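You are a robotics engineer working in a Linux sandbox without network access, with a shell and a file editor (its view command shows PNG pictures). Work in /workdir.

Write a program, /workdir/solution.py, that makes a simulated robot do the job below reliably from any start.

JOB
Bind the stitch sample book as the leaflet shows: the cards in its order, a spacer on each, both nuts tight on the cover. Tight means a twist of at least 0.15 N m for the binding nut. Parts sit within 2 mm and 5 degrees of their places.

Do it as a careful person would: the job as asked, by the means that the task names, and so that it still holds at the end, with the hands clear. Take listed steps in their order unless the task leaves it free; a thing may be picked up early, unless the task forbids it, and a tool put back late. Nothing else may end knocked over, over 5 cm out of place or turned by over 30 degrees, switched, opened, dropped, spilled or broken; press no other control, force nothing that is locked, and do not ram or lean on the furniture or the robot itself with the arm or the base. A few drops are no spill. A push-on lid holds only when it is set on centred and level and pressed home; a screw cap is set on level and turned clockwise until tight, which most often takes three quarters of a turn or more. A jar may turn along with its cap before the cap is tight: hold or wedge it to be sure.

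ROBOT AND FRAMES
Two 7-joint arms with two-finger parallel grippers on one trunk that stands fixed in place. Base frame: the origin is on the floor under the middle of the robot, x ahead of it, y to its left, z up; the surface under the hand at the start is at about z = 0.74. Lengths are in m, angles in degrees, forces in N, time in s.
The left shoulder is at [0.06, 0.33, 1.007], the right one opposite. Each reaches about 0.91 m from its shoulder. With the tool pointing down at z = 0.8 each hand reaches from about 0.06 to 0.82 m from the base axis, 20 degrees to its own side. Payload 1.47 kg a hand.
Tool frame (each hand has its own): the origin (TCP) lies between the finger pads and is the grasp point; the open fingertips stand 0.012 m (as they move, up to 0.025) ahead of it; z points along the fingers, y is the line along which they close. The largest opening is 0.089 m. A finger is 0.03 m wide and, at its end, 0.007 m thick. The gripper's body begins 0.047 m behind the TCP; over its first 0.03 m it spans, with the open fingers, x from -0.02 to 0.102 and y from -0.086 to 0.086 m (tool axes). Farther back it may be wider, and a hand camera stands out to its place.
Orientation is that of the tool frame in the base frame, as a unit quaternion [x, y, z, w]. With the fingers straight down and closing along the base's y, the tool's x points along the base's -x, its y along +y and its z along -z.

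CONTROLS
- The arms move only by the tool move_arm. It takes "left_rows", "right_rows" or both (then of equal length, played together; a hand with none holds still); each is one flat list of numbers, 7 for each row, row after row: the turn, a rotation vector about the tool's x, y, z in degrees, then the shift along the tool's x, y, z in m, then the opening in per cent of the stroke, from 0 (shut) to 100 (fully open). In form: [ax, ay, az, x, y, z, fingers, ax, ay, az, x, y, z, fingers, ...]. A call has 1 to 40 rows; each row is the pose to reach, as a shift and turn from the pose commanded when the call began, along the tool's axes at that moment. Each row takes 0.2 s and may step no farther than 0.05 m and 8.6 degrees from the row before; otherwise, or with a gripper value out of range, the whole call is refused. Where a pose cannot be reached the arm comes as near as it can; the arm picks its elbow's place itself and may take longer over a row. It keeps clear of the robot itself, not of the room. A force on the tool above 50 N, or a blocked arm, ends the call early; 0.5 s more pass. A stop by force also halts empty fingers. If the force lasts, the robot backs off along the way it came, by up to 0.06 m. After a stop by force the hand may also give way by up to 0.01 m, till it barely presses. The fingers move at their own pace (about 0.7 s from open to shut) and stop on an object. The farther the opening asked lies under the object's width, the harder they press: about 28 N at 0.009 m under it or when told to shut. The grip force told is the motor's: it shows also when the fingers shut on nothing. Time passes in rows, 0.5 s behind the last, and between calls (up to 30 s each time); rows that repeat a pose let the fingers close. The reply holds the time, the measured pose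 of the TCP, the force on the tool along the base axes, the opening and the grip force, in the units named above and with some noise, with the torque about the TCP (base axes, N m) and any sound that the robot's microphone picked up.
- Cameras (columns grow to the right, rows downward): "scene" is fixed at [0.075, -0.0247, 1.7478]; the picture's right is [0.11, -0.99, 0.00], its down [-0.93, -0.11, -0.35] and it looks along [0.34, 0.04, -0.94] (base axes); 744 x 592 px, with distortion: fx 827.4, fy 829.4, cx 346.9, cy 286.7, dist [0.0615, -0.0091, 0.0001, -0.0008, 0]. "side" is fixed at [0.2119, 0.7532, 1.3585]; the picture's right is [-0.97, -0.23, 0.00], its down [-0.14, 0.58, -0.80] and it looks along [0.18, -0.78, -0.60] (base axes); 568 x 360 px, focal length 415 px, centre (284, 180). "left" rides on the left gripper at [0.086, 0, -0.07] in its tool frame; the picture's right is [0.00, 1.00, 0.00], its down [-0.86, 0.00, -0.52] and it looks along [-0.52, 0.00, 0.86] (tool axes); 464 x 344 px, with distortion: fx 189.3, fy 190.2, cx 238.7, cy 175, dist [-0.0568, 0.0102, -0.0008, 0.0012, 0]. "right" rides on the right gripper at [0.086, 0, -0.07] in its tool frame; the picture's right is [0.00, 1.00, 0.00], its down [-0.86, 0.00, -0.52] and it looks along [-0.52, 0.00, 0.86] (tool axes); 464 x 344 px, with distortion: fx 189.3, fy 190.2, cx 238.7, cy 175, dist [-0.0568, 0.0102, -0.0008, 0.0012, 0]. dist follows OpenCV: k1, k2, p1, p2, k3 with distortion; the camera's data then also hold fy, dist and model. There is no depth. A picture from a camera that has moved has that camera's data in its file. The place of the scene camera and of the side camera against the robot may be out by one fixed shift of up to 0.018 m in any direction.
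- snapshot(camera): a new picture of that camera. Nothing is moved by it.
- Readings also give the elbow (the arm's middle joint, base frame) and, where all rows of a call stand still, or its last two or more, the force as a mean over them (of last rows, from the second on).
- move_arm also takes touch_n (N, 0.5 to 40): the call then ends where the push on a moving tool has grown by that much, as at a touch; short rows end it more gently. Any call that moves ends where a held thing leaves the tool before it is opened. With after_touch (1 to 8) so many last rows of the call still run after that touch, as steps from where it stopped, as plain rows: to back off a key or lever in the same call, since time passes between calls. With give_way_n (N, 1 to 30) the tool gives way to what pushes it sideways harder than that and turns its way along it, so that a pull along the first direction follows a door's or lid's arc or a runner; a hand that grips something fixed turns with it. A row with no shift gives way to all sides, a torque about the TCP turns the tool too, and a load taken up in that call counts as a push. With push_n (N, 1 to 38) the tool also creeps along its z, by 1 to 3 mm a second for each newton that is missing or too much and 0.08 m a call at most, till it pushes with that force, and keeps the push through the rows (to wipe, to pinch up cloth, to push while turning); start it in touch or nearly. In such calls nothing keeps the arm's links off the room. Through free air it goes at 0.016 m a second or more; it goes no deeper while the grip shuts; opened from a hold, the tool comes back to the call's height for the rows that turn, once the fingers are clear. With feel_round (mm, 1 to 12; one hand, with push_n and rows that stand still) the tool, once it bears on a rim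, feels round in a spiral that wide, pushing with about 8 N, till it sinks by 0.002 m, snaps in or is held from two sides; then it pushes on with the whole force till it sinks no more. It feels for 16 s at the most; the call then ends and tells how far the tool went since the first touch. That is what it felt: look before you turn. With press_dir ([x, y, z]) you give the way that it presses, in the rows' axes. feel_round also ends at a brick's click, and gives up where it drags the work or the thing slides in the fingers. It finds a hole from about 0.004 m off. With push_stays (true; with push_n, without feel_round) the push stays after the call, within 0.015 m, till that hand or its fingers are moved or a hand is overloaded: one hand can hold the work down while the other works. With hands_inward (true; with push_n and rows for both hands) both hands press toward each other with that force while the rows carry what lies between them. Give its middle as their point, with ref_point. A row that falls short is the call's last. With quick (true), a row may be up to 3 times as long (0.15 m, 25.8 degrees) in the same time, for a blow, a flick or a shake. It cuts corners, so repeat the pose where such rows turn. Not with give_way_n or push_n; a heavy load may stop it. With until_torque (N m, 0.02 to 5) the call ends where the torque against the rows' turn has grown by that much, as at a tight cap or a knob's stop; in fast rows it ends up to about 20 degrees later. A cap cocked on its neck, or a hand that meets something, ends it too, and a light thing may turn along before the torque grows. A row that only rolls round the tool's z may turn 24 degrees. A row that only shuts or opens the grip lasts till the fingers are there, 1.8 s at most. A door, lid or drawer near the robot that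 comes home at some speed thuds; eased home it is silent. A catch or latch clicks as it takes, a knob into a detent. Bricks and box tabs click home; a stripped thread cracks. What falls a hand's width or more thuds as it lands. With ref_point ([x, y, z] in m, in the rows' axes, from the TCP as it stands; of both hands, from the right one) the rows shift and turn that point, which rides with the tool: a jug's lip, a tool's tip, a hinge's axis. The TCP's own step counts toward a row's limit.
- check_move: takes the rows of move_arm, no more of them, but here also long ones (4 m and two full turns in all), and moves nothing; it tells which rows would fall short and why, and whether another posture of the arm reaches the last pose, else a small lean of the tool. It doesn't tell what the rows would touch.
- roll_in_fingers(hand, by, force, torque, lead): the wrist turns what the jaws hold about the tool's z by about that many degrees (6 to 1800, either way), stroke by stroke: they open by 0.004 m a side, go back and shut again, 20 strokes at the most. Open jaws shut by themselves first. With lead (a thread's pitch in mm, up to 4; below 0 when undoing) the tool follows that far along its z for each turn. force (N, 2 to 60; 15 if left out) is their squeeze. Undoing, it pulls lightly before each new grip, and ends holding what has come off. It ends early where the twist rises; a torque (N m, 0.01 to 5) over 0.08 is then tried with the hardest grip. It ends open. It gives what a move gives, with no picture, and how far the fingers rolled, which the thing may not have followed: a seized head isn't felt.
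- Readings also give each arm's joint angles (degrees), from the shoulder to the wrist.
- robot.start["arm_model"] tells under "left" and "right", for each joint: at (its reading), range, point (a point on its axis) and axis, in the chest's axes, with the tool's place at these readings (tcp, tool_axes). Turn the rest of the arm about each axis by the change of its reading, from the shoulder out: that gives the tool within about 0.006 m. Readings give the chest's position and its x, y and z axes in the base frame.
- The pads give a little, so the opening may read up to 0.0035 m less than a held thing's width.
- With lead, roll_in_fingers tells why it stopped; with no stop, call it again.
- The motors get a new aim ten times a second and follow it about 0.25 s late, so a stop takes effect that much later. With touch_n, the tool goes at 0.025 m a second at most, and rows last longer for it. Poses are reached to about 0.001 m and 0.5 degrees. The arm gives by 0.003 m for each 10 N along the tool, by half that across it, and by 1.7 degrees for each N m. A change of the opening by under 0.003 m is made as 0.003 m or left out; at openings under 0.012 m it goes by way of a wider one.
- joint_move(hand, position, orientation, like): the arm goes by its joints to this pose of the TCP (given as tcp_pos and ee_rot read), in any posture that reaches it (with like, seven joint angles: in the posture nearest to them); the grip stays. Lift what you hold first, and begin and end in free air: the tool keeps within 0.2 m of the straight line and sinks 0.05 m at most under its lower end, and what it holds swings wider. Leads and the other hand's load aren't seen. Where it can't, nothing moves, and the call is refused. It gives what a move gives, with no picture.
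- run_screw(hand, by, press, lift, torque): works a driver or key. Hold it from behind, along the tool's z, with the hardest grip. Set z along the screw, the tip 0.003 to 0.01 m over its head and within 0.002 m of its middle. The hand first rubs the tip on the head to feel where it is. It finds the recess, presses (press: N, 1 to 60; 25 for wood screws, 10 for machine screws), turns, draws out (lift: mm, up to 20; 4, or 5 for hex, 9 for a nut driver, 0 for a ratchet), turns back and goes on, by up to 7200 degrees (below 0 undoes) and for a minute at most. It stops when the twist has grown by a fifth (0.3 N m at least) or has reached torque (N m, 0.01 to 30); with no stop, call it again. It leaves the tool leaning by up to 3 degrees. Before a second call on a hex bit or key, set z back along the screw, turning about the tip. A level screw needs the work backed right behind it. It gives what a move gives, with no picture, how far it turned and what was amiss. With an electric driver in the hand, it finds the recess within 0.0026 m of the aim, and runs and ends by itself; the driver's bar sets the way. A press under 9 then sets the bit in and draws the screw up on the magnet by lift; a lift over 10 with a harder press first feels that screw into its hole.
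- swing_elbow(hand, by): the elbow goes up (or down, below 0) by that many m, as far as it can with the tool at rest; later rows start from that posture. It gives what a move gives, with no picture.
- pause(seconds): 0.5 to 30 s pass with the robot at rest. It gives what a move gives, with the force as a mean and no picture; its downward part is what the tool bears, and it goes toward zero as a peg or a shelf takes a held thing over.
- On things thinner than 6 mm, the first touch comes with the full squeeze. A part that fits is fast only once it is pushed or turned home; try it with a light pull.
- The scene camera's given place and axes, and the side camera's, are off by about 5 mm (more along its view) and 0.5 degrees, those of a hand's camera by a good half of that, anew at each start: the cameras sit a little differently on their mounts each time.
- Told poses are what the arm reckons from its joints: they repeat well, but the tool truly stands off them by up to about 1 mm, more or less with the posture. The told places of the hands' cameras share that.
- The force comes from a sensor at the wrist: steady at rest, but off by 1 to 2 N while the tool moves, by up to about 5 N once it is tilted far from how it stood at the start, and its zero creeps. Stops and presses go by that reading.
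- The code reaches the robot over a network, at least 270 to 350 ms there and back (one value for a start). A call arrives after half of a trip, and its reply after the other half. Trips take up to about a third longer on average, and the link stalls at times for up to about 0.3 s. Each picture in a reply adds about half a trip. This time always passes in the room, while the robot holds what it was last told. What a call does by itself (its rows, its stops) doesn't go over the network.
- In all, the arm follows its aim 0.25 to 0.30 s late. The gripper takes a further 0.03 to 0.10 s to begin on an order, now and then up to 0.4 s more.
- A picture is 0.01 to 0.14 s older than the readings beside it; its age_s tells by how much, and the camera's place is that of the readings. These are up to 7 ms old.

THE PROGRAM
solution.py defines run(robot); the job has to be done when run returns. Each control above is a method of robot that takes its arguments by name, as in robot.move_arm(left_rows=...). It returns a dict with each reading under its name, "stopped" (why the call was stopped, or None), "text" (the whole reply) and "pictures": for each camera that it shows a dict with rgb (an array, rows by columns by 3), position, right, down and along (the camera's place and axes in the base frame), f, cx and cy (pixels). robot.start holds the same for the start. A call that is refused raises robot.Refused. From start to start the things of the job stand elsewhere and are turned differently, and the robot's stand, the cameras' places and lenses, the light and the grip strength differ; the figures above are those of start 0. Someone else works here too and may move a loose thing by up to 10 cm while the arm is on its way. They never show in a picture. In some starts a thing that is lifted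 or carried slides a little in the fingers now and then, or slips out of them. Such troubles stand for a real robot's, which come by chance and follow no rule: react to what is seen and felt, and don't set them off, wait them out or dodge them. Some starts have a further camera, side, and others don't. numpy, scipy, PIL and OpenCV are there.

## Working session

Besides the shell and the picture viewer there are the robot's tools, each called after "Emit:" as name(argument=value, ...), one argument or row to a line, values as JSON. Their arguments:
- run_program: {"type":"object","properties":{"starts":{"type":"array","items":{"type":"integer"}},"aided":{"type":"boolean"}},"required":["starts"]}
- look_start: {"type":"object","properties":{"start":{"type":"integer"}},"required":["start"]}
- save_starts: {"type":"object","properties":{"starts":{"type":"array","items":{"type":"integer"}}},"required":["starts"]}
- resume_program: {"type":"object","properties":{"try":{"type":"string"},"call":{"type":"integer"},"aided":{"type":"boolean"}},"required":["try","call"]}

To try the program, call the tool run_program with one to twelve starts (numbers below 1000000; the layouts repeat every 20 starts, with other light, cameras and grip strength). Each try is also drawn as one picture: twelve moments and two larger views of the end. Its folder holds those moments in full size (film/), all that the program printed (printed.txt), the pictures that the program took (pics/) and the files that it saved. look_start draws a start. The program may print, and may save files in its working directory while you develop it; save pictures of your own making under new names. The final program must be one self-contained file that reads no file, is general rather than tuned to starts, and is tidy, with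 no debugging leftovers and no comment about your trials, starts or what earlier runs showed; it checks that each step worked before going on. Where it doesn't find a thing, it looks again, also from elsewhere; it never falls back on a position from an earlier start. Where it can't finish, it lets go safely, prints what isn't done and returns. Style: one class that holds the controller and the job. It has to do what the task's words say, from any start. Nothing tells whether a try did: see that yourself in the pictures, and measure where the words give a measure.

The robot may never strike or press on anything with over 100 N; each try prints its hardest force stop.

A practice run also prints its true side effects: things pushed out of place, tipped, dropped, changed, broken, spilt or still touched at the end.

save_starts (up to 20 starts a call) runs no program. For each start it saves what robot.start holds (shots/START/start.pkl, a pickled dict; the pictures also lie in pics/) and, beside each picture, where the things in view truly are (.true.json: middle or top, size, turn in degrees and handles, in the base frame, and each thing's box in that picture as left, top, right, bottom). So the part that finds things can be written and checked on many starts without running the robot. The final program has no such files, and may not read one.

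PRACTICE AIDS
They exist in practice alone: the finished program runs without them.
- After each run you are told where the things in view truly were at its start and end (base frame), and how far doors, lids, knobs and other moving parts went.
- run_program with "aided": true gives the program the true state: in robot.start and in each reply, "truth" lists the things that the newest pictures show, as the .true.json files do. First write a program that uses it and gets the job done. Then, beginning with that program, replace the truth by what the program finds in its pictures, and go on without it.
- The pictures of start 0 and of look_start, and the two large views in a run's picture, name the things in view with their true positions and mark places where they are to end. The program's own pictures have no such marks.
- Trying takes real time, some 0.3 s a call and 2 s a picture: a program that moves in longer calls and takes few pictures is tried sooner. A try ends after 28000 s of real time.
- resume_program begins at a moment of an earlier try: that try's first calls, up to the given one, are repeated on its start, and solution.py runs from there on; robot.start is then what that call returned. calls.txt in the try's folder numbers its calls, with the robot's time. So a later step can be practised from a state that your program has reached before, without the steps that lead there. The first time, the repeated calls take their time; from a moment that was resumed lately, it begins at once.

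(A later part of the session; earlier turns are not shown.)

Emit:
run_program(
  starts=[1,3,4,5,9,13,14,16,17,18,19,2],
)

```text
start 1: the program ran to its end; ended at 1136 s after 495 calls; force stops 0; side effects: none; picture: runs/024_start1/film.png
truly, at the start (base frame, m): sample card middle [0.348, -0.325, 0.758], turned -90.0 degrees; spacer strip middle [0.38, 0.07, 0.756], turned 0.0 degrees; sample card middle [0.548, 0.245, 0.758], turned -90.0 degrees; spacer strip middle [0.38, 0.015, 0.756], turned 0.0 degrees; sample card middle [0.548, -0.325, 0.758], turned -90.0 degrees; spacer strip middle [0.38, -0.04, 0.756], turned 0.0 degrees; sample card middle [0.348, 0.245, 0.758], turned -90.0 degrees; spacer strip middle [0.38, -0.095, 0.756], turned 0.0 degrees; sample card middle [0.448, 0.245, 0.758], turned -90.0 degrees; spacer strip middle [0.38, -0.15, 0.756], turned 0.0 degrees; front cover middle [0.448, -0.325, 0.756], turned -90.0 degrees; binding nut middle [0.627, 0.071, 0.746], turned 130.0 degrees; binding nut middle [0.541, -0.205, 0.752], turned 87.0 degrees; book parts board middle [0.448, -0.04, 0.747], turned -90.0 degrees; back cover middle [0.523, -0.04, 0.768], turned -90.0 degrees; sample book leaflet middle [0.769, 0.064, 0.873], turned -88.0 degrees
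truly, at the end (base frame, m): sample card middle [0.523, -0.041, 0.753], turned -90.0 degrees; spacer strip middle [0.542, -0.04, 0.76], turned -90.0 degrees; sample card middle [0.522, -0.041, 0.759], turned -90.0 degrees; spacer strip middle [0.542, -0.04, 0.766], turned -90.0 degrees; sample card middle [0.522, -0.041, 0.765], turned -90.0 degrees; spacer strip middle [0.542, -0.04, 0.772], turned -90.0 degrees; sample card middle [0.523, -0.04, 0.771], turned -90.0 degrees; spacer strip middle [0.542, -0.04, 0.778], turned -90.0 degrees; sample card middle [0.522, -0.04, 0.777], turned -90.0 degrees; spacer strip middle [0.542, -0.04, 0.754], turned -90.0 degrees; front cover middle [0.523, -0.04, 0.781], turned -90.0 degrees; binding nut middle [0.542, 0.01, 0.789], turned 70.0 degrees; binding nut middle [0.542, -0.09, 0.789], turned 31.0 degrees; teal stitched napkin middle [0.636, 0.552, 0.741], its own corners [[0.768, 0.431, 0.741], [0.759, 0.675, 0.742], [0.512, 0.668, 0.741], [0.521, 0.425, 0.743]], 100% lying open
The book is bound and both nuts are tight.
wall 2054.8132224082947 epoch 1798175449.240146

start 3: the program ran to its end; ended at 1064 s after 474 calls; force stops 0; side effects: none; picture: runs/024_start3/film.png
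truly, at the start (base frame, m): sample card middle [0.398, -0.275, 0.758], turned -90.0 degrees; spacer strip middle [0.43, 0.12, 0.756], turned 0.0 degrees; sample card middle [0.598, 0.295, 0.758], turned -90.0 degrees; spacer strip middle [0.43, 0.065, 0.756], turned 0.0 degrees; sample card middle [0.598, -0.275, 0.758], turned -90.0 degrees; spacer strip middle [0.43, 0.01, 0.756], turned 0.0 degrees; sample card middle [0.398, 0.295, 0.758], turned -90.0 degrees; spacer strip middle [0.43, -0.045, 0.756], turned 0.0 degrees; sample card middle [0.498, 0.295, 0.758], turned -90.0 degrees; spacer strip middle [0.43, -0.1, 0.756], turned 0.0 degrees; front cover middle [0.498, -0.275, 0.756], turned -90.0 degrees; binding nut middle [0.615, 0.172, 0.752], turned 36.0 degrees; binding nut middle [0.345, -0.16, 0.752], turned 28.0 degrees; book parts board middle [0.498, 0.01, 0.747], turned -90.0 degrees; back cover middle [0.573, 0.01, 0.768], turned -90.0 degrees
truly, at the end (base frame, m): sample card middle [0.574, 0.01, 0.753], turned -90.0 degrees; spacer strip middle [0.594, 0.011, 0.76], turned 90.0 degrees; sample card middle [0.574, 0.01, 0.759], turned -90.0 degrees; spacer strip middle [0.594, 0.011, 0.772], turned 90.0 degrees; sample card middle [0.573, 0.01, 0.765], turned -90.0 degrees; spacer strip middle [0.594, 0.011, 0.778], turned 89.0 degrees; sample card middle [0.574, 0.011, 0.771], turned -90.0 degrees; spacer strip middle [0.594, 0.01, 0.766], turned -90.0 degrees; sample card middle [0.574, 0.011, 0.777], turned -91.0 degrees; spacer strip middle [0.594, 0.01, 0.754], turned -90.0 degrees; front cover middle [0.574, 0.01, 0.781], turned -90.0 degrees; binding nut middle [0.594, 0.06, 0.789], turned -12.0 degrees; binding nut middle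 [0.593, -0.04, 0.789], turned -116.0 degrees
The book is bound and both nuts are tight.
wall 2002.124433517456 epoch 1798175508.126266

start 4: the program ran to its end; ended at 1359 s after 605 calls; force stops 0; side effects: none; picture: runs/024_start4/film.png
truly, at the start (base frame, m): sample card middle [0.298, -0.375, 0.758], turned -90.0 degrees; spacer strip middle [0.33, 0.02, 0.756], turned 0.0 degrees; sample card middle [0.498, 0.195, 0.758], turned -90.0 degrees; spacer strip middle [0.33, -0.035, 0.756], turned 0.0 degrees; sample card middle [0.498, -0.375, 0.758], turned -90.0 degrees; spacer strip middle [0.33, -0.09, 0.756], turned 0.0 degrees; sample card middle [0.298, 0.195, 0.758], turned -90.0 degrees; spacer strip middle [0.33, -0.145, 0.756], turned 0.0 degrees; sample card middle [0.398, 0.195, 0.758], turned -90.0 degrees; spacer strip middle [0.33, -0.2, 0.756], turned 0.0 degrees; front cover middle [0.398, -0.375, 0.756], turned -90.0 degrees; binding nut middle [0.566, 0.14, 0.747], turned -35.0 degrees; binding nut middle [0.33, -0.27, 0.752], turned 144.0 degrees; book parts board middle [0.398, -0.09, 0.747], turned -90.0 degrees; back cover middle [0.473, -0.09, 0.768], turned -90.0 degrees; sample book leaflet middle [0.716, -0.14, 0.873], turned -80.0 degrees
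truly, at the end (base frame, m): sample card middle [0.474, -0.09, 0.753], turned -90.0 degrees; spacer strip middle [0.494, -0.09, 0.76], turned -90.0 degrees; sample card middle [0.473, -0.09, 0.759], turned -90.0 degrees; spacer strip middle [0.494, -0.09, 0.772], turned -90.0 degrees; sample card middle [0.474, -0.09, 0.765], turned -90.0 degrees; spacer strip middle [0.494, -0.09, 0.778], turned -90.0 degrees; sample card middle [0.474, -0.09, 0.771], turned -90.0 degrees; spacer strip middle [0.493, -0.089, 0.766], turned -90.0 degrees; sample card middle [0.474, -0.09, 0.777], turned -90.0 degrees; spacer strip middle [0.493, -0.089, 0.754], turned -90.0 degrees; front cover middle [0.411, -0.098, 0.749], turned -92.0 degrees; binding nut middle [0.494, -0.04, 0.786], turned -176.0 degrees; binding nut middle [0.494, -0.14, 0.786], turned 170.0 degrees; teal stitched napkin middle [0.586, 0.502, 0.741], its own corners [[0.718, 0.38, 0.741], [0.709, 0.624, 0.742], [0.463, 0.618, 0.741], [0.471, 0.374, 0.743]], 100% lying open; book parts board middle [0.398, -0.09, 0.747], turned -90.0 degrees; back cover middle [0.474, -0.09, 0.768], turned -90.0 degrees
The book is bound and both nuts are tight.
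wall 2534.928419113159 epoch 1798175412.4828064

start 5: the program ran to its end; ended at 1273 s after 539 calls; force stops 0; side effects: none; picture: runs/024_start5/film.png
truly, at the start (base frame, m): sample card middle [0.298, -0.375, 0.758], turned -90.0 degrees; spacer strip middle [0.33, 0.02, 0.756], turned 0.0 degrees; sample card middle [0.498, 0.195, 0.758], turned -90.0 degrees; spacer strip middle [0.33, -0.035, 0.756], turned 0.0 degrees; sample card middle [0.498, -0.375, 0.758], turned -90.0 degrees; spacer strip middle [0.33, -0.09, 0.756], turned 0.0 degrees; sample card middle [0.298, 0.195, 0.758], turned -90.0 degrees; spacer strip middle [0.33, -0.145, 0.756], turned 0.0 degrees; sample card middle [0.398, 0.195, 0.758], turned -90.0 degrees; spacer strip middle [0.33, -0.2, 0.756], turned 0.0 degrees; front cover middle [0.398, -0.375, 0.756], turned -90.0 degrees; binding nut middle [0.571, 0.112, 0.746], turned -61.0 degrees; binding nut middle [0.434, -0.263, 0.752], turned 118.0 degrees; back cover middle [0.473, -0.09, 0.768], turned -90.0 degrees; sample book leaflet middle [0.72, -0.126, 0.873], turned -95.0 degrees; book parts board middle [0.398, -0.09, 0.747], turned -90.0 degrees
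truly, at the end (base frame, m): sample card middle [0.472, -0.091, 0.753], turned -90.0 degrees; spacer strip middle [0.493, -0.091, 0.772], turned 90.0 degrees; sample card middle [0.472, -0.09, 0.759], turned -91.0 degrees; spacer strip middle [0.492, -0.091, 0.778], turned -90.0 degrees; sample card middle [0.472, -0.091, 0.765], turned -90.0 degrees; spacer strip middle [0.492, -0.091, 0.76], turned -90.0 degrees; sample card middle [0.472, -0.091, 0.771], turned -90.0 degrees; spacer strip middle [0.492, -0.091, 0.766], turned -90.0 degrees; sample card middle [0.472, -0.091, 0.777], turned -90.0 degrees; spacer strip middle [0.492, -0.091, 0.754], turned -90.0 degrees; front cover middle [0.472, -0.091, 0.781], turned -90.0 degrees; binding nut middle [0.492, -0.14, 0.789], turned -121.0 degrees; binding nut middle [0.492, -0.04, 0.789], turned 62.0 degrees; teal stitched napkin middle [0.586, 0.502, 0.741], its own corners [[0.718, 0.381, 0.741], [0.709, 0.625, 0.742], [0.462, 0.618, 0.741], [0.471, 0.374, 0.743]], 100% lying open; book parts board middle [0.398, -0.09, 0.747], turned -90.0 degrees; back cover middle [0.472, -0.09, 0.768], turned -90.0 degrees
The book is bound and both nuts are tight.
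wall 2204.5239686965942 epoch 1798175519.8087144

start 9: the program ran to its end; ended at 1010 s after 454 calls; force stops 0; side effects: none; picture: runs/024_start9/film.png
truly, at the start (base frame, m): sample card middle [0.398, -0.325, 0.758], turned -90.0 degrees; spacer strip middle [0.43, 0.07, 0.756], turned 0.0 degrees; sample card middle [0.598, 0.245, 0.758], turned -90.0 degrees; spacer strip middle [0.43, 0.015, 0.756], turned 0.0 degrees; sample card middle [0.598, -0.325, 0.758], turned -90.0 degrees; spacer strip middle [0.43, -0.04, 0.756], turned 0.0 degrees; sample card middle [0.398, 0.245, 0.758], turned -90.0 degrees; spacer strip middle [0.43, -0.095, 0.756], turned 0.0 degrees; sample card middle [0.498, 0.245, 0.758], turned -90.0 degrees; spacer strip middle [0.43, -0.15, 0.756], turned 0.0 degrees; front cover middle [0.498, -0.325, 0.756], turned -90.0 degrees; binding nut middle [0.664, 0.172, 0.749], turned 110.0 degrees; binding nut middle [0.56, -0.174, 0.752], turned -80.0 degrees; book parts board middle [0.498, -0.04, 0.747], turned -90.0 degrees; back cover middle [0.573, -0.04, 0.768], turned -90.0 degrees
truly, at the end (base frame, m): sample card middle [0.574, -0.041, 0.753], turned -90.0 degrees; spacer strip middle [0.594, -0.04, 0.76], turned -90.0 degrees; sample card middle [0.574, -0.04, 0.759], turned -90.0 degrees; spacer strip middle [0.594, -0.04, 0.772], turned -90.0 degrees; sample card middle [0.574, -0.041, 0.765], turned -90.0 degrees; spacer strip middle [0.594, -0.04, 0.778], turned -90.0 degrees; sample card middle [0.574, -0.04, 0.771], turned -90.0 degrees; spacer strip middle [0.594, -0.041, 0.766], turned -90.0 degrees; sample card middle [0.574, -0.04, 0.777], turned -90.0 degrees; spacer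 strip middle [0.594, -0.041, 0.754], turned -90.0 degrees; front cover middle [0.574, -0.04, 0.781], turned -90.0 degrees; binding nut middle [0.594, 0.01, 0.789], turned 152.0 degrees; binding nut middle [0.594, -0.09, 0.789], turned -129.0 degrees
The book is bound and both nuts are tight.
wall 2008.1660120487213 epoch 1798175409.6066108

start 13: the program ran to its end; ended at 1376 s after 595 calls; force stops 0; side effects: none; picture: runs/024_start13/film.png
truly, at the start (base frame, m): sample card middle [0.298, -0.225, 0.758], turned -90.0 degrees; spacer strip middle [0.33, 0.17, 0.756], turned 0.0 degrees; sample card middle [0.498, 0.345, 0.758], turned -90.0 degrees; spacer strip middle [0.33, 0.115, 0.756], turned 0.0 degrees; sample card middle [0.498, -0.225, 0.758], turned -90.0 degrees; spacer strip middle [0.33, 0.06, 0.756], turned 0.0 degrees; sample card middle [0.298, 0.345, 0.758], turned -90.0 degrees; spacer strip middle [0.33, 0.005, 0.756], turned 0.0 degrees; sample card middle [0.398, 0.345, 0.758], turned -90.0 degrees; spacer strip middle [0.33, -0.05, 0.756], turned 0.0 degrees; front cover middle [0.398, -0.225, 0.756], turned -90.0 degrees; binding nut middle [0.596, 0.272, 0.746], turned -10.0 degrees; binding nut middle [0.523, -0.104, 0.752], turned -172.0 degrees; back cover middle [0.473, 0.06, 0.768], turned -90.0 degrees; book parts board middle [0.398, 0.06, 0.747], turned -90.0 degrees; sample book leaflet middle [0.722, 0.018, 0.873], turned -88.0 degrees
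truly, at the end (base frame, m): sample card middle [0.473, 0.06, 0.753], turned -90.0 degrees; spacer strip middle [0.493, 0.06, 0.76], turned 90.0 degrees; sample card middle [0.474, 0.06, 0.759], turned -90.0 degrees; spacer strip middle [0.493, 0.06, 0.778], turned 90.0 degrees; sample card middle [0.474, 0.06, 0.765], turned -90.0 degrees; spacer strip middle [0.494, 0.06, 0.772], turned 90.0 degrees; sample card middle [0.474, 0.06, 0.771], turned -90.0 degrees; spacer strip middle [0.494, 0.06, 0.766], turned -90.0 degrees; sample card middle [0.474, 0.06, 0.777], turned -90.0 degrees; spacer strip middle [0.493, 0.06, 0.754], turned 90.0 degrees; front cover middle [0.474, 0.059, 0.781], turned -90.0 degrees; binding nut middle [0.494, 0.11, 0.789], turned -57.0 degrees; binding nut middle [0.493, 0.01, 0.789], turned 144.0 degrees; book parts board middle [0.398, 0.06, 0.747], turned -90.0 degrees; back cover middle [0.473, 0.06, 0.768], turned -90.0 degrees
The book is bound and both nuts are tight.
wall 2422.6231372356415 epoch 1798175456.7989676

start 14: the program ran to its end; ended at 1124 s after 503 calls; force stops 0; side effects: none; picture: runs/024_start14/film.png
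truly, at the start (base frame, m): sample card middle [0.448, -0.425, 0.758], turned -90.0 degrees; spacer strip middle [0.48, -0.03, 0.756], turned 0.0 degrees; sample card middle [0.648, 0.145, 0.758], turned -90.0 degrees; spacer strip middle [0.48, -0.085, 0.756], turned 0.0 degrees; sample card middle [0.648, -0.425, 0.758], turned -90.0 degrees; spacer strip middle [0.48, -0.14, 0.756], turned 0.0 degrees; sample card middle [0.448, 0.145, 0.758], turned -90.0 degrees; spacer strip middle [0.48, -0.195, 0.756], turned 0.0 degrees; sample card middle [0.548, 0.145, 0.758], turned -90.0 degrees; spacer strip middle [0.48, -0.25, 0.756], turned 0.0 degrees; front cover middle [0.548, -0.425, 0.756], turned -90.0 degrees; binding nut middle [0.647, -0.012, 0.752], turned -56.0 degrees; binding nut middle [0.657, -0.283, 0.752], turned 30.0 degrees; book parts board middle [0.548, -0.14, 0.747], turned -90.0 degrees; back cover middle [0.623, -0.14, 0.768], turned -90.0 degrees
truly, at the end (base frame, m): sample card middle [0.623, -0.139, 0.753], turned -90.0 degrees; spacer strip middle [0.643, -0.14, 0.778], turned 90.0 degrees; sample card middle [0.624, -0.139, 0.759], turned -90.0 degrees; spacer strip middle [0.643, -0.139, 0.772], turned 89.0 degrees; sample card middle [0.624, -0.139, 0.765], turned -90.0 degrees; spacer strip middle [0.644, -0.139, 0.766], turned 90.0 degrees; sample card middle [0.623, -0.14, 0.771], turned -90.0 degrees; spacer strip middle [0.643, -0.139, 0.76], turned 90.0 degrees; sample card middle [0.623, -0.14, 0.777], turned -90.0 degrees; spacer strip middle [0.644, -0.14, 0.754], turned 90.0 degrees; front cover middle [0.623, -0.139, 0.781], turned -90.0 degrees; binding nut middle [0.644, -0.089, 0.789], turned -106.0 degrees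; binding nut middle [0.643, -0.189, 0.789], turned -7.0 degrees; book parts board middle [0.548, -0.14, 0.747], turned -90.0 degrees
The book is bound and both nuts are tight.
wall 1935.3096296787262 epoch 1798175457.1538434

start 16: the program ran to its end; ended at 1146 s after 479 calls; force stops 0; side effects: none; picture: runs/024_start16/film.png
truly, at the start (base frame, m): sample card middle [0.348, -0.375, 0.758], turned -90.0 degrees; spacer strip middle [0.38, 0.02, 0.756], turned 0.0 degrees; sample card middle [0.548, 0.195, 0.758], turned -90.0 degrees; spacer strip middle [0.38, -0.035, 0.756], turned 0.0 degrees; sample card middle [0.548, -0.375, 0.758], turned -90.0 degrees; spacer strip middle [0.38, -0.09, 0.756], turned 0.0 degrees; sample card middle [0.348, 0.195, 0.758], turned -90.0 degrees; spacer strip middle [0.38, -0.145, 0.756], turned 0.0 degrees; sample card middle [0.448, 0.195, 0.758], turned -90.0 degrees; spacer strip middle [0.38, -0.2, 0.756], turned 0.0 degrees; front cover middle [0.448, -0.375, 0.756], turned -90.0 degrees; binding nut middle [0.592, -0.075, 0.752], turned -163.0 degrees; binding nut middle [0.483, -0.234, 0.752], turned -107.0 degrees; book parts board middle [0.448, -0.09, 0.747], turned -90.0 degrees; back cover middle [0.523, -0.09, 0.768], turned -90.0 degrees; sample book leaflet middle [0.771, -0.101, 0.873], turned -100.0 degrees
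truly, at the end (base frame, m): sample card middle [0.524, -0.089, 0.753], turned -90.0 degrees; spacer strip middle [0.544, -0.089, 0.772], turned -90.0 degrees; sample card middle [0.524, -0.089, 0.759], turned -89.0 degrees; spacer strip middle [0.544, -0.089, 0.778], turned -89.0 degrees; sample card middle [0.523, -0.089, 0.765], turned -90.0 degrees; spacer strip middle [0.544, -0.089, 0.766], turned -90.0 degrees; sample card middle [0.524, -0.089, 0.771], turned -90.0 degrees; spacer strip middle [0.544, -0.089, 0.76], turned -89.0 degrees; sample card middle [0.524, -0.089, 0.777], turned -90.0 degrees; spacer strip middle [0.543, -0.089, 0.754], turned 91.0 degrees; front cover middle [0.524, -0.089, 0.781], turned -90.0 degrees; binding nut middle [0.543, -0.039, 0.789], turned 152.0 degrees; binding nut middle [0.544, -0.139, 0.789], turned -162.0 degrees; book parts board middle [0.448, -0.09, 0.747], turned -90.0 degrees; teal stitched napkin middle [0.636, 0.502, 0.741], its own corners [[0.768, 0.381, 0.741], [0.759, 0.625, 0.742], [0.512, 0.618, 0.741], [0.521, 0.375, 0.743]], 100% lying open; back cover middle [0.523, -0.089, 0.768], turned -90.0 degrees
The book is bound and both nuts are tight.
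wall 2206.0151302814484 epoch 1798175412.9592881

start 17: the program ran to its end; ended at 1022 s after 458 calls; force stops 0; side effects: none; picture: runs/024_start17/film.png
truly, at the start (base frame, m): sample card middle [0.448, -0.225, 0.758], turned -90.0 degrees; spacer strip middle [0.48, 0.17, 0.756], turned 0.0 degrees; sample card middle [0.648, 0.345, 0.758], turned -90.0 degrees; spacer strip middle [0.48, 0.115, 0.756], turned 0.0 degrees; sample card middle [0.648, -0.225, 0.758], turned -90.0 degrees; spacer strip middle [0.48, 0.06, 0.756], turned 0.0 degrees; sample card middle [0.448, 0.345, 0.758], turned -90.0 degrees; spacer strip middle [0.48, 0.005, 0.756], turned 0.0 degrees; sample card middle [0.548, 0.345, 0.758], turned -90.0 degrees; spacer strip middle [0.48, -0.05, 0.756], turned 0.0 degrees; front cover middle [0.548, -0.225, 0.756], turned -90.0 degrees; binding nut middle [0.692, 0.071, 0.752], turned 116.0 degrees; binding nut middle [0.734, -0.153, 0.746], turned 103.0 degrees; book parts board middle [0.548, 0.06, 0.747], turned -90.0 degrees; back cover middle [0.623, 0.06, 0.768], turned -90.0 degrees
truly, at the end (base frame, m): sample card middle [0.624, 0.06, 0.753], turned -90.0 degrees; sample card middle [0.623, 0.06, 0.759], turned -90.0 degrees; sample card middle [0.623, 0.059, 0.765], turned -90.0 degrees; sample card middle [0.624, 0.06, 0.771], turned -90.0 degrees; sample card middle [0.623, 0.06, 0.777], turned -91.0 degrees; front cover middle [0.623, 0.059, 0.781], turned -90.0 degrees; binding nut middle [0.644, 0.11, 0.789], turned 67.0 degrees; binding nut middle [0.643, 0.01, 0.789], turned 75.0 degrees
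The book is bound and both nuts are tight.
wall 1992.6019802093506 epoch 1798175411.9990294

start 18: the program ran to its end; ended at 1096 s after 487 calls; force stops 0; side effects: none; picture: runs/024_start18/film.png
truly, at the start (base frame, m): sample card middle [0.448, -0.275, 0.758], turned -90.0 degrees; spacer strip middle [0.48, 0.12, 0.756], turned 0.0 degrees; sample card middle [0.648, 0.295, 0.758], turned -90.0 degrees; spacer strip middle [0.48, 0.065, 0.756], turned 0.0 degrees; sample card middle [0.648, -0.275, 0.758], turned -90.0 degrees; spacer strip middle [0.48, 0.01, 0.756], turned 0.0 degrees; sample card middle [0.448, 0.295, 0.758], turned -90.0 degrees; spacer strip middle [0.48, -0.045, 0.756], turned 0.0 degrees; sample card middle [0.548, 0.295, 0.758], turned -90.0 degrees; spacer strip middle [0.48, -0.1, 0.756], turned 0.0 degrees; front cover middle [0.548, -0.275, 0.756], turned -90.0 degrees; binding nut middle [0.714, 0.033, 0.75], turned -117.0 degrees; binding nut middle [0.679, -0.161, 0.752], turned -21.0 degrees; book parts board middle [0.548, 0.01, 0.747], turned -90.0 degrees; back cover middle [0.623, 0.01, 0.768], turned -90.0 degrees
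truly, at the end (base frame, m): sample card middle [0.624, 0.011, 0.753], turned -90.0 degrees; spacer strip middle [0.643, 0.01, 0.76], turned -90.0 degrees; sample card middle [0.624, 0.01, 0.759], turned -90.0 degrees; spacer strip middle [0.644, 0.01, 0.772], turned -90.0 degrees; sample card middle [0.623, 0.011, 0.765], turned -90.0 degrees; spacer strip middle [0.644, 0.01, 0.778], turned -90.0 degrees; sample card middle [0.624, 0.01, 0.771], turned -90.0 degrees; spacer strip middle [0.644, 0.011, 0.766], turned -90.0 degrees; sample card middle [0.624, 0.01, 0.777], turned -90.0 degrees; spacer strip middle [0.644, 0.01, 0.754], turned -90.0 degrees; front cover middle [0.624, 0.011, 0.781], turned -90.0 degrees; binding nut middle [0.644, -0.04, 0.789], turned 108.0 degrees; binding nut middle [0.643, 0.06, 0.789], turned -161.0 degrees
The book is bound and both nuts are tight.
wall 2013.3817098140717 epoch 1798175517.9712055

start 19: the program ran to its end; ended at 922 s after 408 calls; force stops 0; side effects: none; picture: runs/024_start19/film.png
truly, at the start (base frame, m): sample card middle [0.298, -0.425, 0.758], turned -90.0 degrees; spacer strip middle [0.33, -0.03, 0.756], turned 0.0 degrees; sample card middle [0.498, 0.145, 0.758], turned -90.0 degrees; spacer strip middle [0.33, -0.085, 0.756], turned 0.0 degrees; sample card middle [0.498, -0.425, 0.758], turned -90.0 degrees; spacer strip middle [0.33, -0.14, 0.756], turned 0.0 degrees; sample card middle [0.298, 0.145, 0.758], turned -90.0 degrees; spacer strip middle [0.33, -0.195, 0.756], turned 0.0 degrees; sample card middle [0.398, 0.145, 0.758], turned -90.0 degrees; spacer strip middle [0.33, -0.25, 0.756], turned 0.0 degrees; front cover middle [0.398, -0.425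, 0.756], turned -90.0 degrees; binding nut middle [0.553, -0.055, 0.752], turned -15.0 degrees; binding nut middle [0.385, -0.285, 0.752], turned -8.0 degrees; back cover middle [0.473, -0.14, 0.768], turned -90.0 degrees; book parts board middle [0.398, -0.14, 0.747], turned -90.0 degrees; sample book leaflet middle [0.71, -0.154, 0.873], turned -96.0 degrees
truly, at the end (base frame, m): sample card middle [0.473, -0.14, 0.753], turned -90.0 degrees; spacer strip middle [0.494, -0.14, 0.772], turned 90.0 degrees; sample card middle [0.474, -0.14, 0.759], turned -90.0 degrees; spacer strip middle [0.494, -0.14, 0.778], turned 90.0 degrees; sample card middle [0.473, -0.14, 0.765], turned -90.0 degrees; spacer strip middle [0.494, -0.14, 0.766], turned 90.0 degrees; sample card middle [0.473, -0.14, 0.771], turned -90.0 degrees; spacer strip middle [0.494, -0.14, 0.76], turned 90.0 degrees; sample card middle [0.474, -0.14, 0.777], turned -90.0 degrees; spacer strip middle [0.493, -0.14, 0.754], turned 90.0 degrees; front cover middle [0.474, -0.14, 0.781], turned -90.0 degrees; binding nut middle [0.494, -0.19, 0.789], turned -164.0 degrees; binding nut middle [0.494, -0.09, 0.789], turned -59.0 degrees; book parts board middle [0.398, -0.14, 0.747], turned -90.0 degrees; teal stitched napkin middle [0.586, 0.452, 0.741], its own corners [[0.718, 0.331, 0.741], [0.709, 0.575, 0.742], [0.462, 0.568, 0.741], [0.471, 0.324, 0.743]], 100% lying open; back cover middle [0.474, -0.14, 0.768], turned -90.0 degrees
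The book is bound and both nuts are tight.
wall 1707.7588639259338 epoch 1798175518.4955726

start 2: the program ran to its end; ended at 2254 s after 1048 calls; force stops 0; side effects: none; picture: runs/024_start2/film.png
truly, at the start (base frame, m): sample card middle [0.398, -0.375, 0.758], turned -90.0 degrees; spacer strip middle [0.43, 0.02, 0.756], turned 0.0 degrees; sample card middle [0.598, 0.195, 0.758], turned -90.0 degrees; spacer strip middle [0.43, -0.035, 0.756], turned 0.0 degrees; sample card middle [0.598, -0.375, 0.758], turned -90.0 degrees; spacer strip middle [0.43, -0.09, 0.756], turned 0.0 degrees; sample card middle [0.398, 0.195, 0.758], turned -90.0 degrees; spacer strip middle [0.43, -0.145, 0.756], turned 0.0 degrees; sample card middle [0.498, 0.195, 0.758], turned -90.0 degrees; spacer strip middle [0.43, -0.2, 0.756], turned 0.0 degrees; front cover middle [0.498, -0.375, 0.756], turned -90.0 degrees; binding nut middle [0.665, 0.117, 0.749], turned 150.0 degrees; binding nut middle [0.398, -0.257, 0.752], turned 63.0 degrees; book parts board middle [0.498, -0.09, 0.747], turned -90.0 degrees; back cover middle [0.573, -0.09, 0.768], turned -90.0 degrees; sample book leaflet middle [0.821, -0.174, 0.873], turned -91.0 degrees
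truly, at the end (base frame, m): sample card middle [0.574, -0.089, 0.753], turned -90.0 degrees; spacer strip middle [0.595, -0.089, 0.772], turned -90.0 degrees; sample card middle [0.575, -0.088, 0.759], turned -90.0 degrees; spacer strip middle [0.594, -0.089, 0.778], turned -90.0 degrees; sample card middle [0.575, -0.09, 0.765], turned -90.0 degrees; spacer strip middle [0.595, -0.088, 0.766], turned -90.0 degrees; sample card middle [0.575, -0.088, 0.771], turned -90.0 degrees; spacer strip middle [0.594, -0.089, 0.76], turned -90.0 degrees; sample card middle [0.575, -0.089, 0.777], turned -90.0 degrees; spacer strip middle [0.595, -0.089, 0.754], turned 90.0 degrees; front cover middle [0.575, -0.089, 0.781], turned -90.0 degrees; binding nut middle [0.573, 0.03, 0.752], turned -23.0 degrees; binding nut middle [0.594, -0.139, 0.789], turned 26.0 degrees; book parts board middle [0.498, -0.09, 0.747], turned -90.0 degrees
Stopped because the job was taking too long. Not done: the second nut, trying the first nut again.
wall 3826.6456139087677 epoch 1798175456.7035625
```

```bash
cd /workdir; ls; wc -l src/*; cat build.sh; ls runs | tail -30
```

```text
__pycache__
build.sh
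dev
exp
pics
runs
shots
solution.py
src
src_v1
src_v2
src_v3
src_v4
start0
v
  466 src/a_vision.py
  260 src/b_find.py
 1088 src/c_job.py
   88 src/z_dev.py
 1902 total
#!/bin/bash
# usage: build.sh clean | build.sh dev [stop stage]
cd /workdir
if [ "$1" = clean ]; then cat src/a_vision.py src/b_find.py src/c_job.py | grep -v '# DEV$' > solution.py
else cat src/a_vision.py src/b_find.py src/c_job.py src/z_dev.py > solution.py; echo "STOP_AT = '$2'" >> solution.py; fi
python3 -m py_compile solution.py && wc -l solution.py
018_start8
019_start4
020_start0
021_start0
021_start4
021_start6
022_start0
022_start4
023_start0
023_start10
023_start11
023_start12
023_start15
023_start18
023_start2
023_start6
023_start7
023_start8
024_start1
024_start13
024_start14
024_start16
024_start17
024_start18
024_start19
024_start2
024_start3
024_start4
024_start5
024_start9
```

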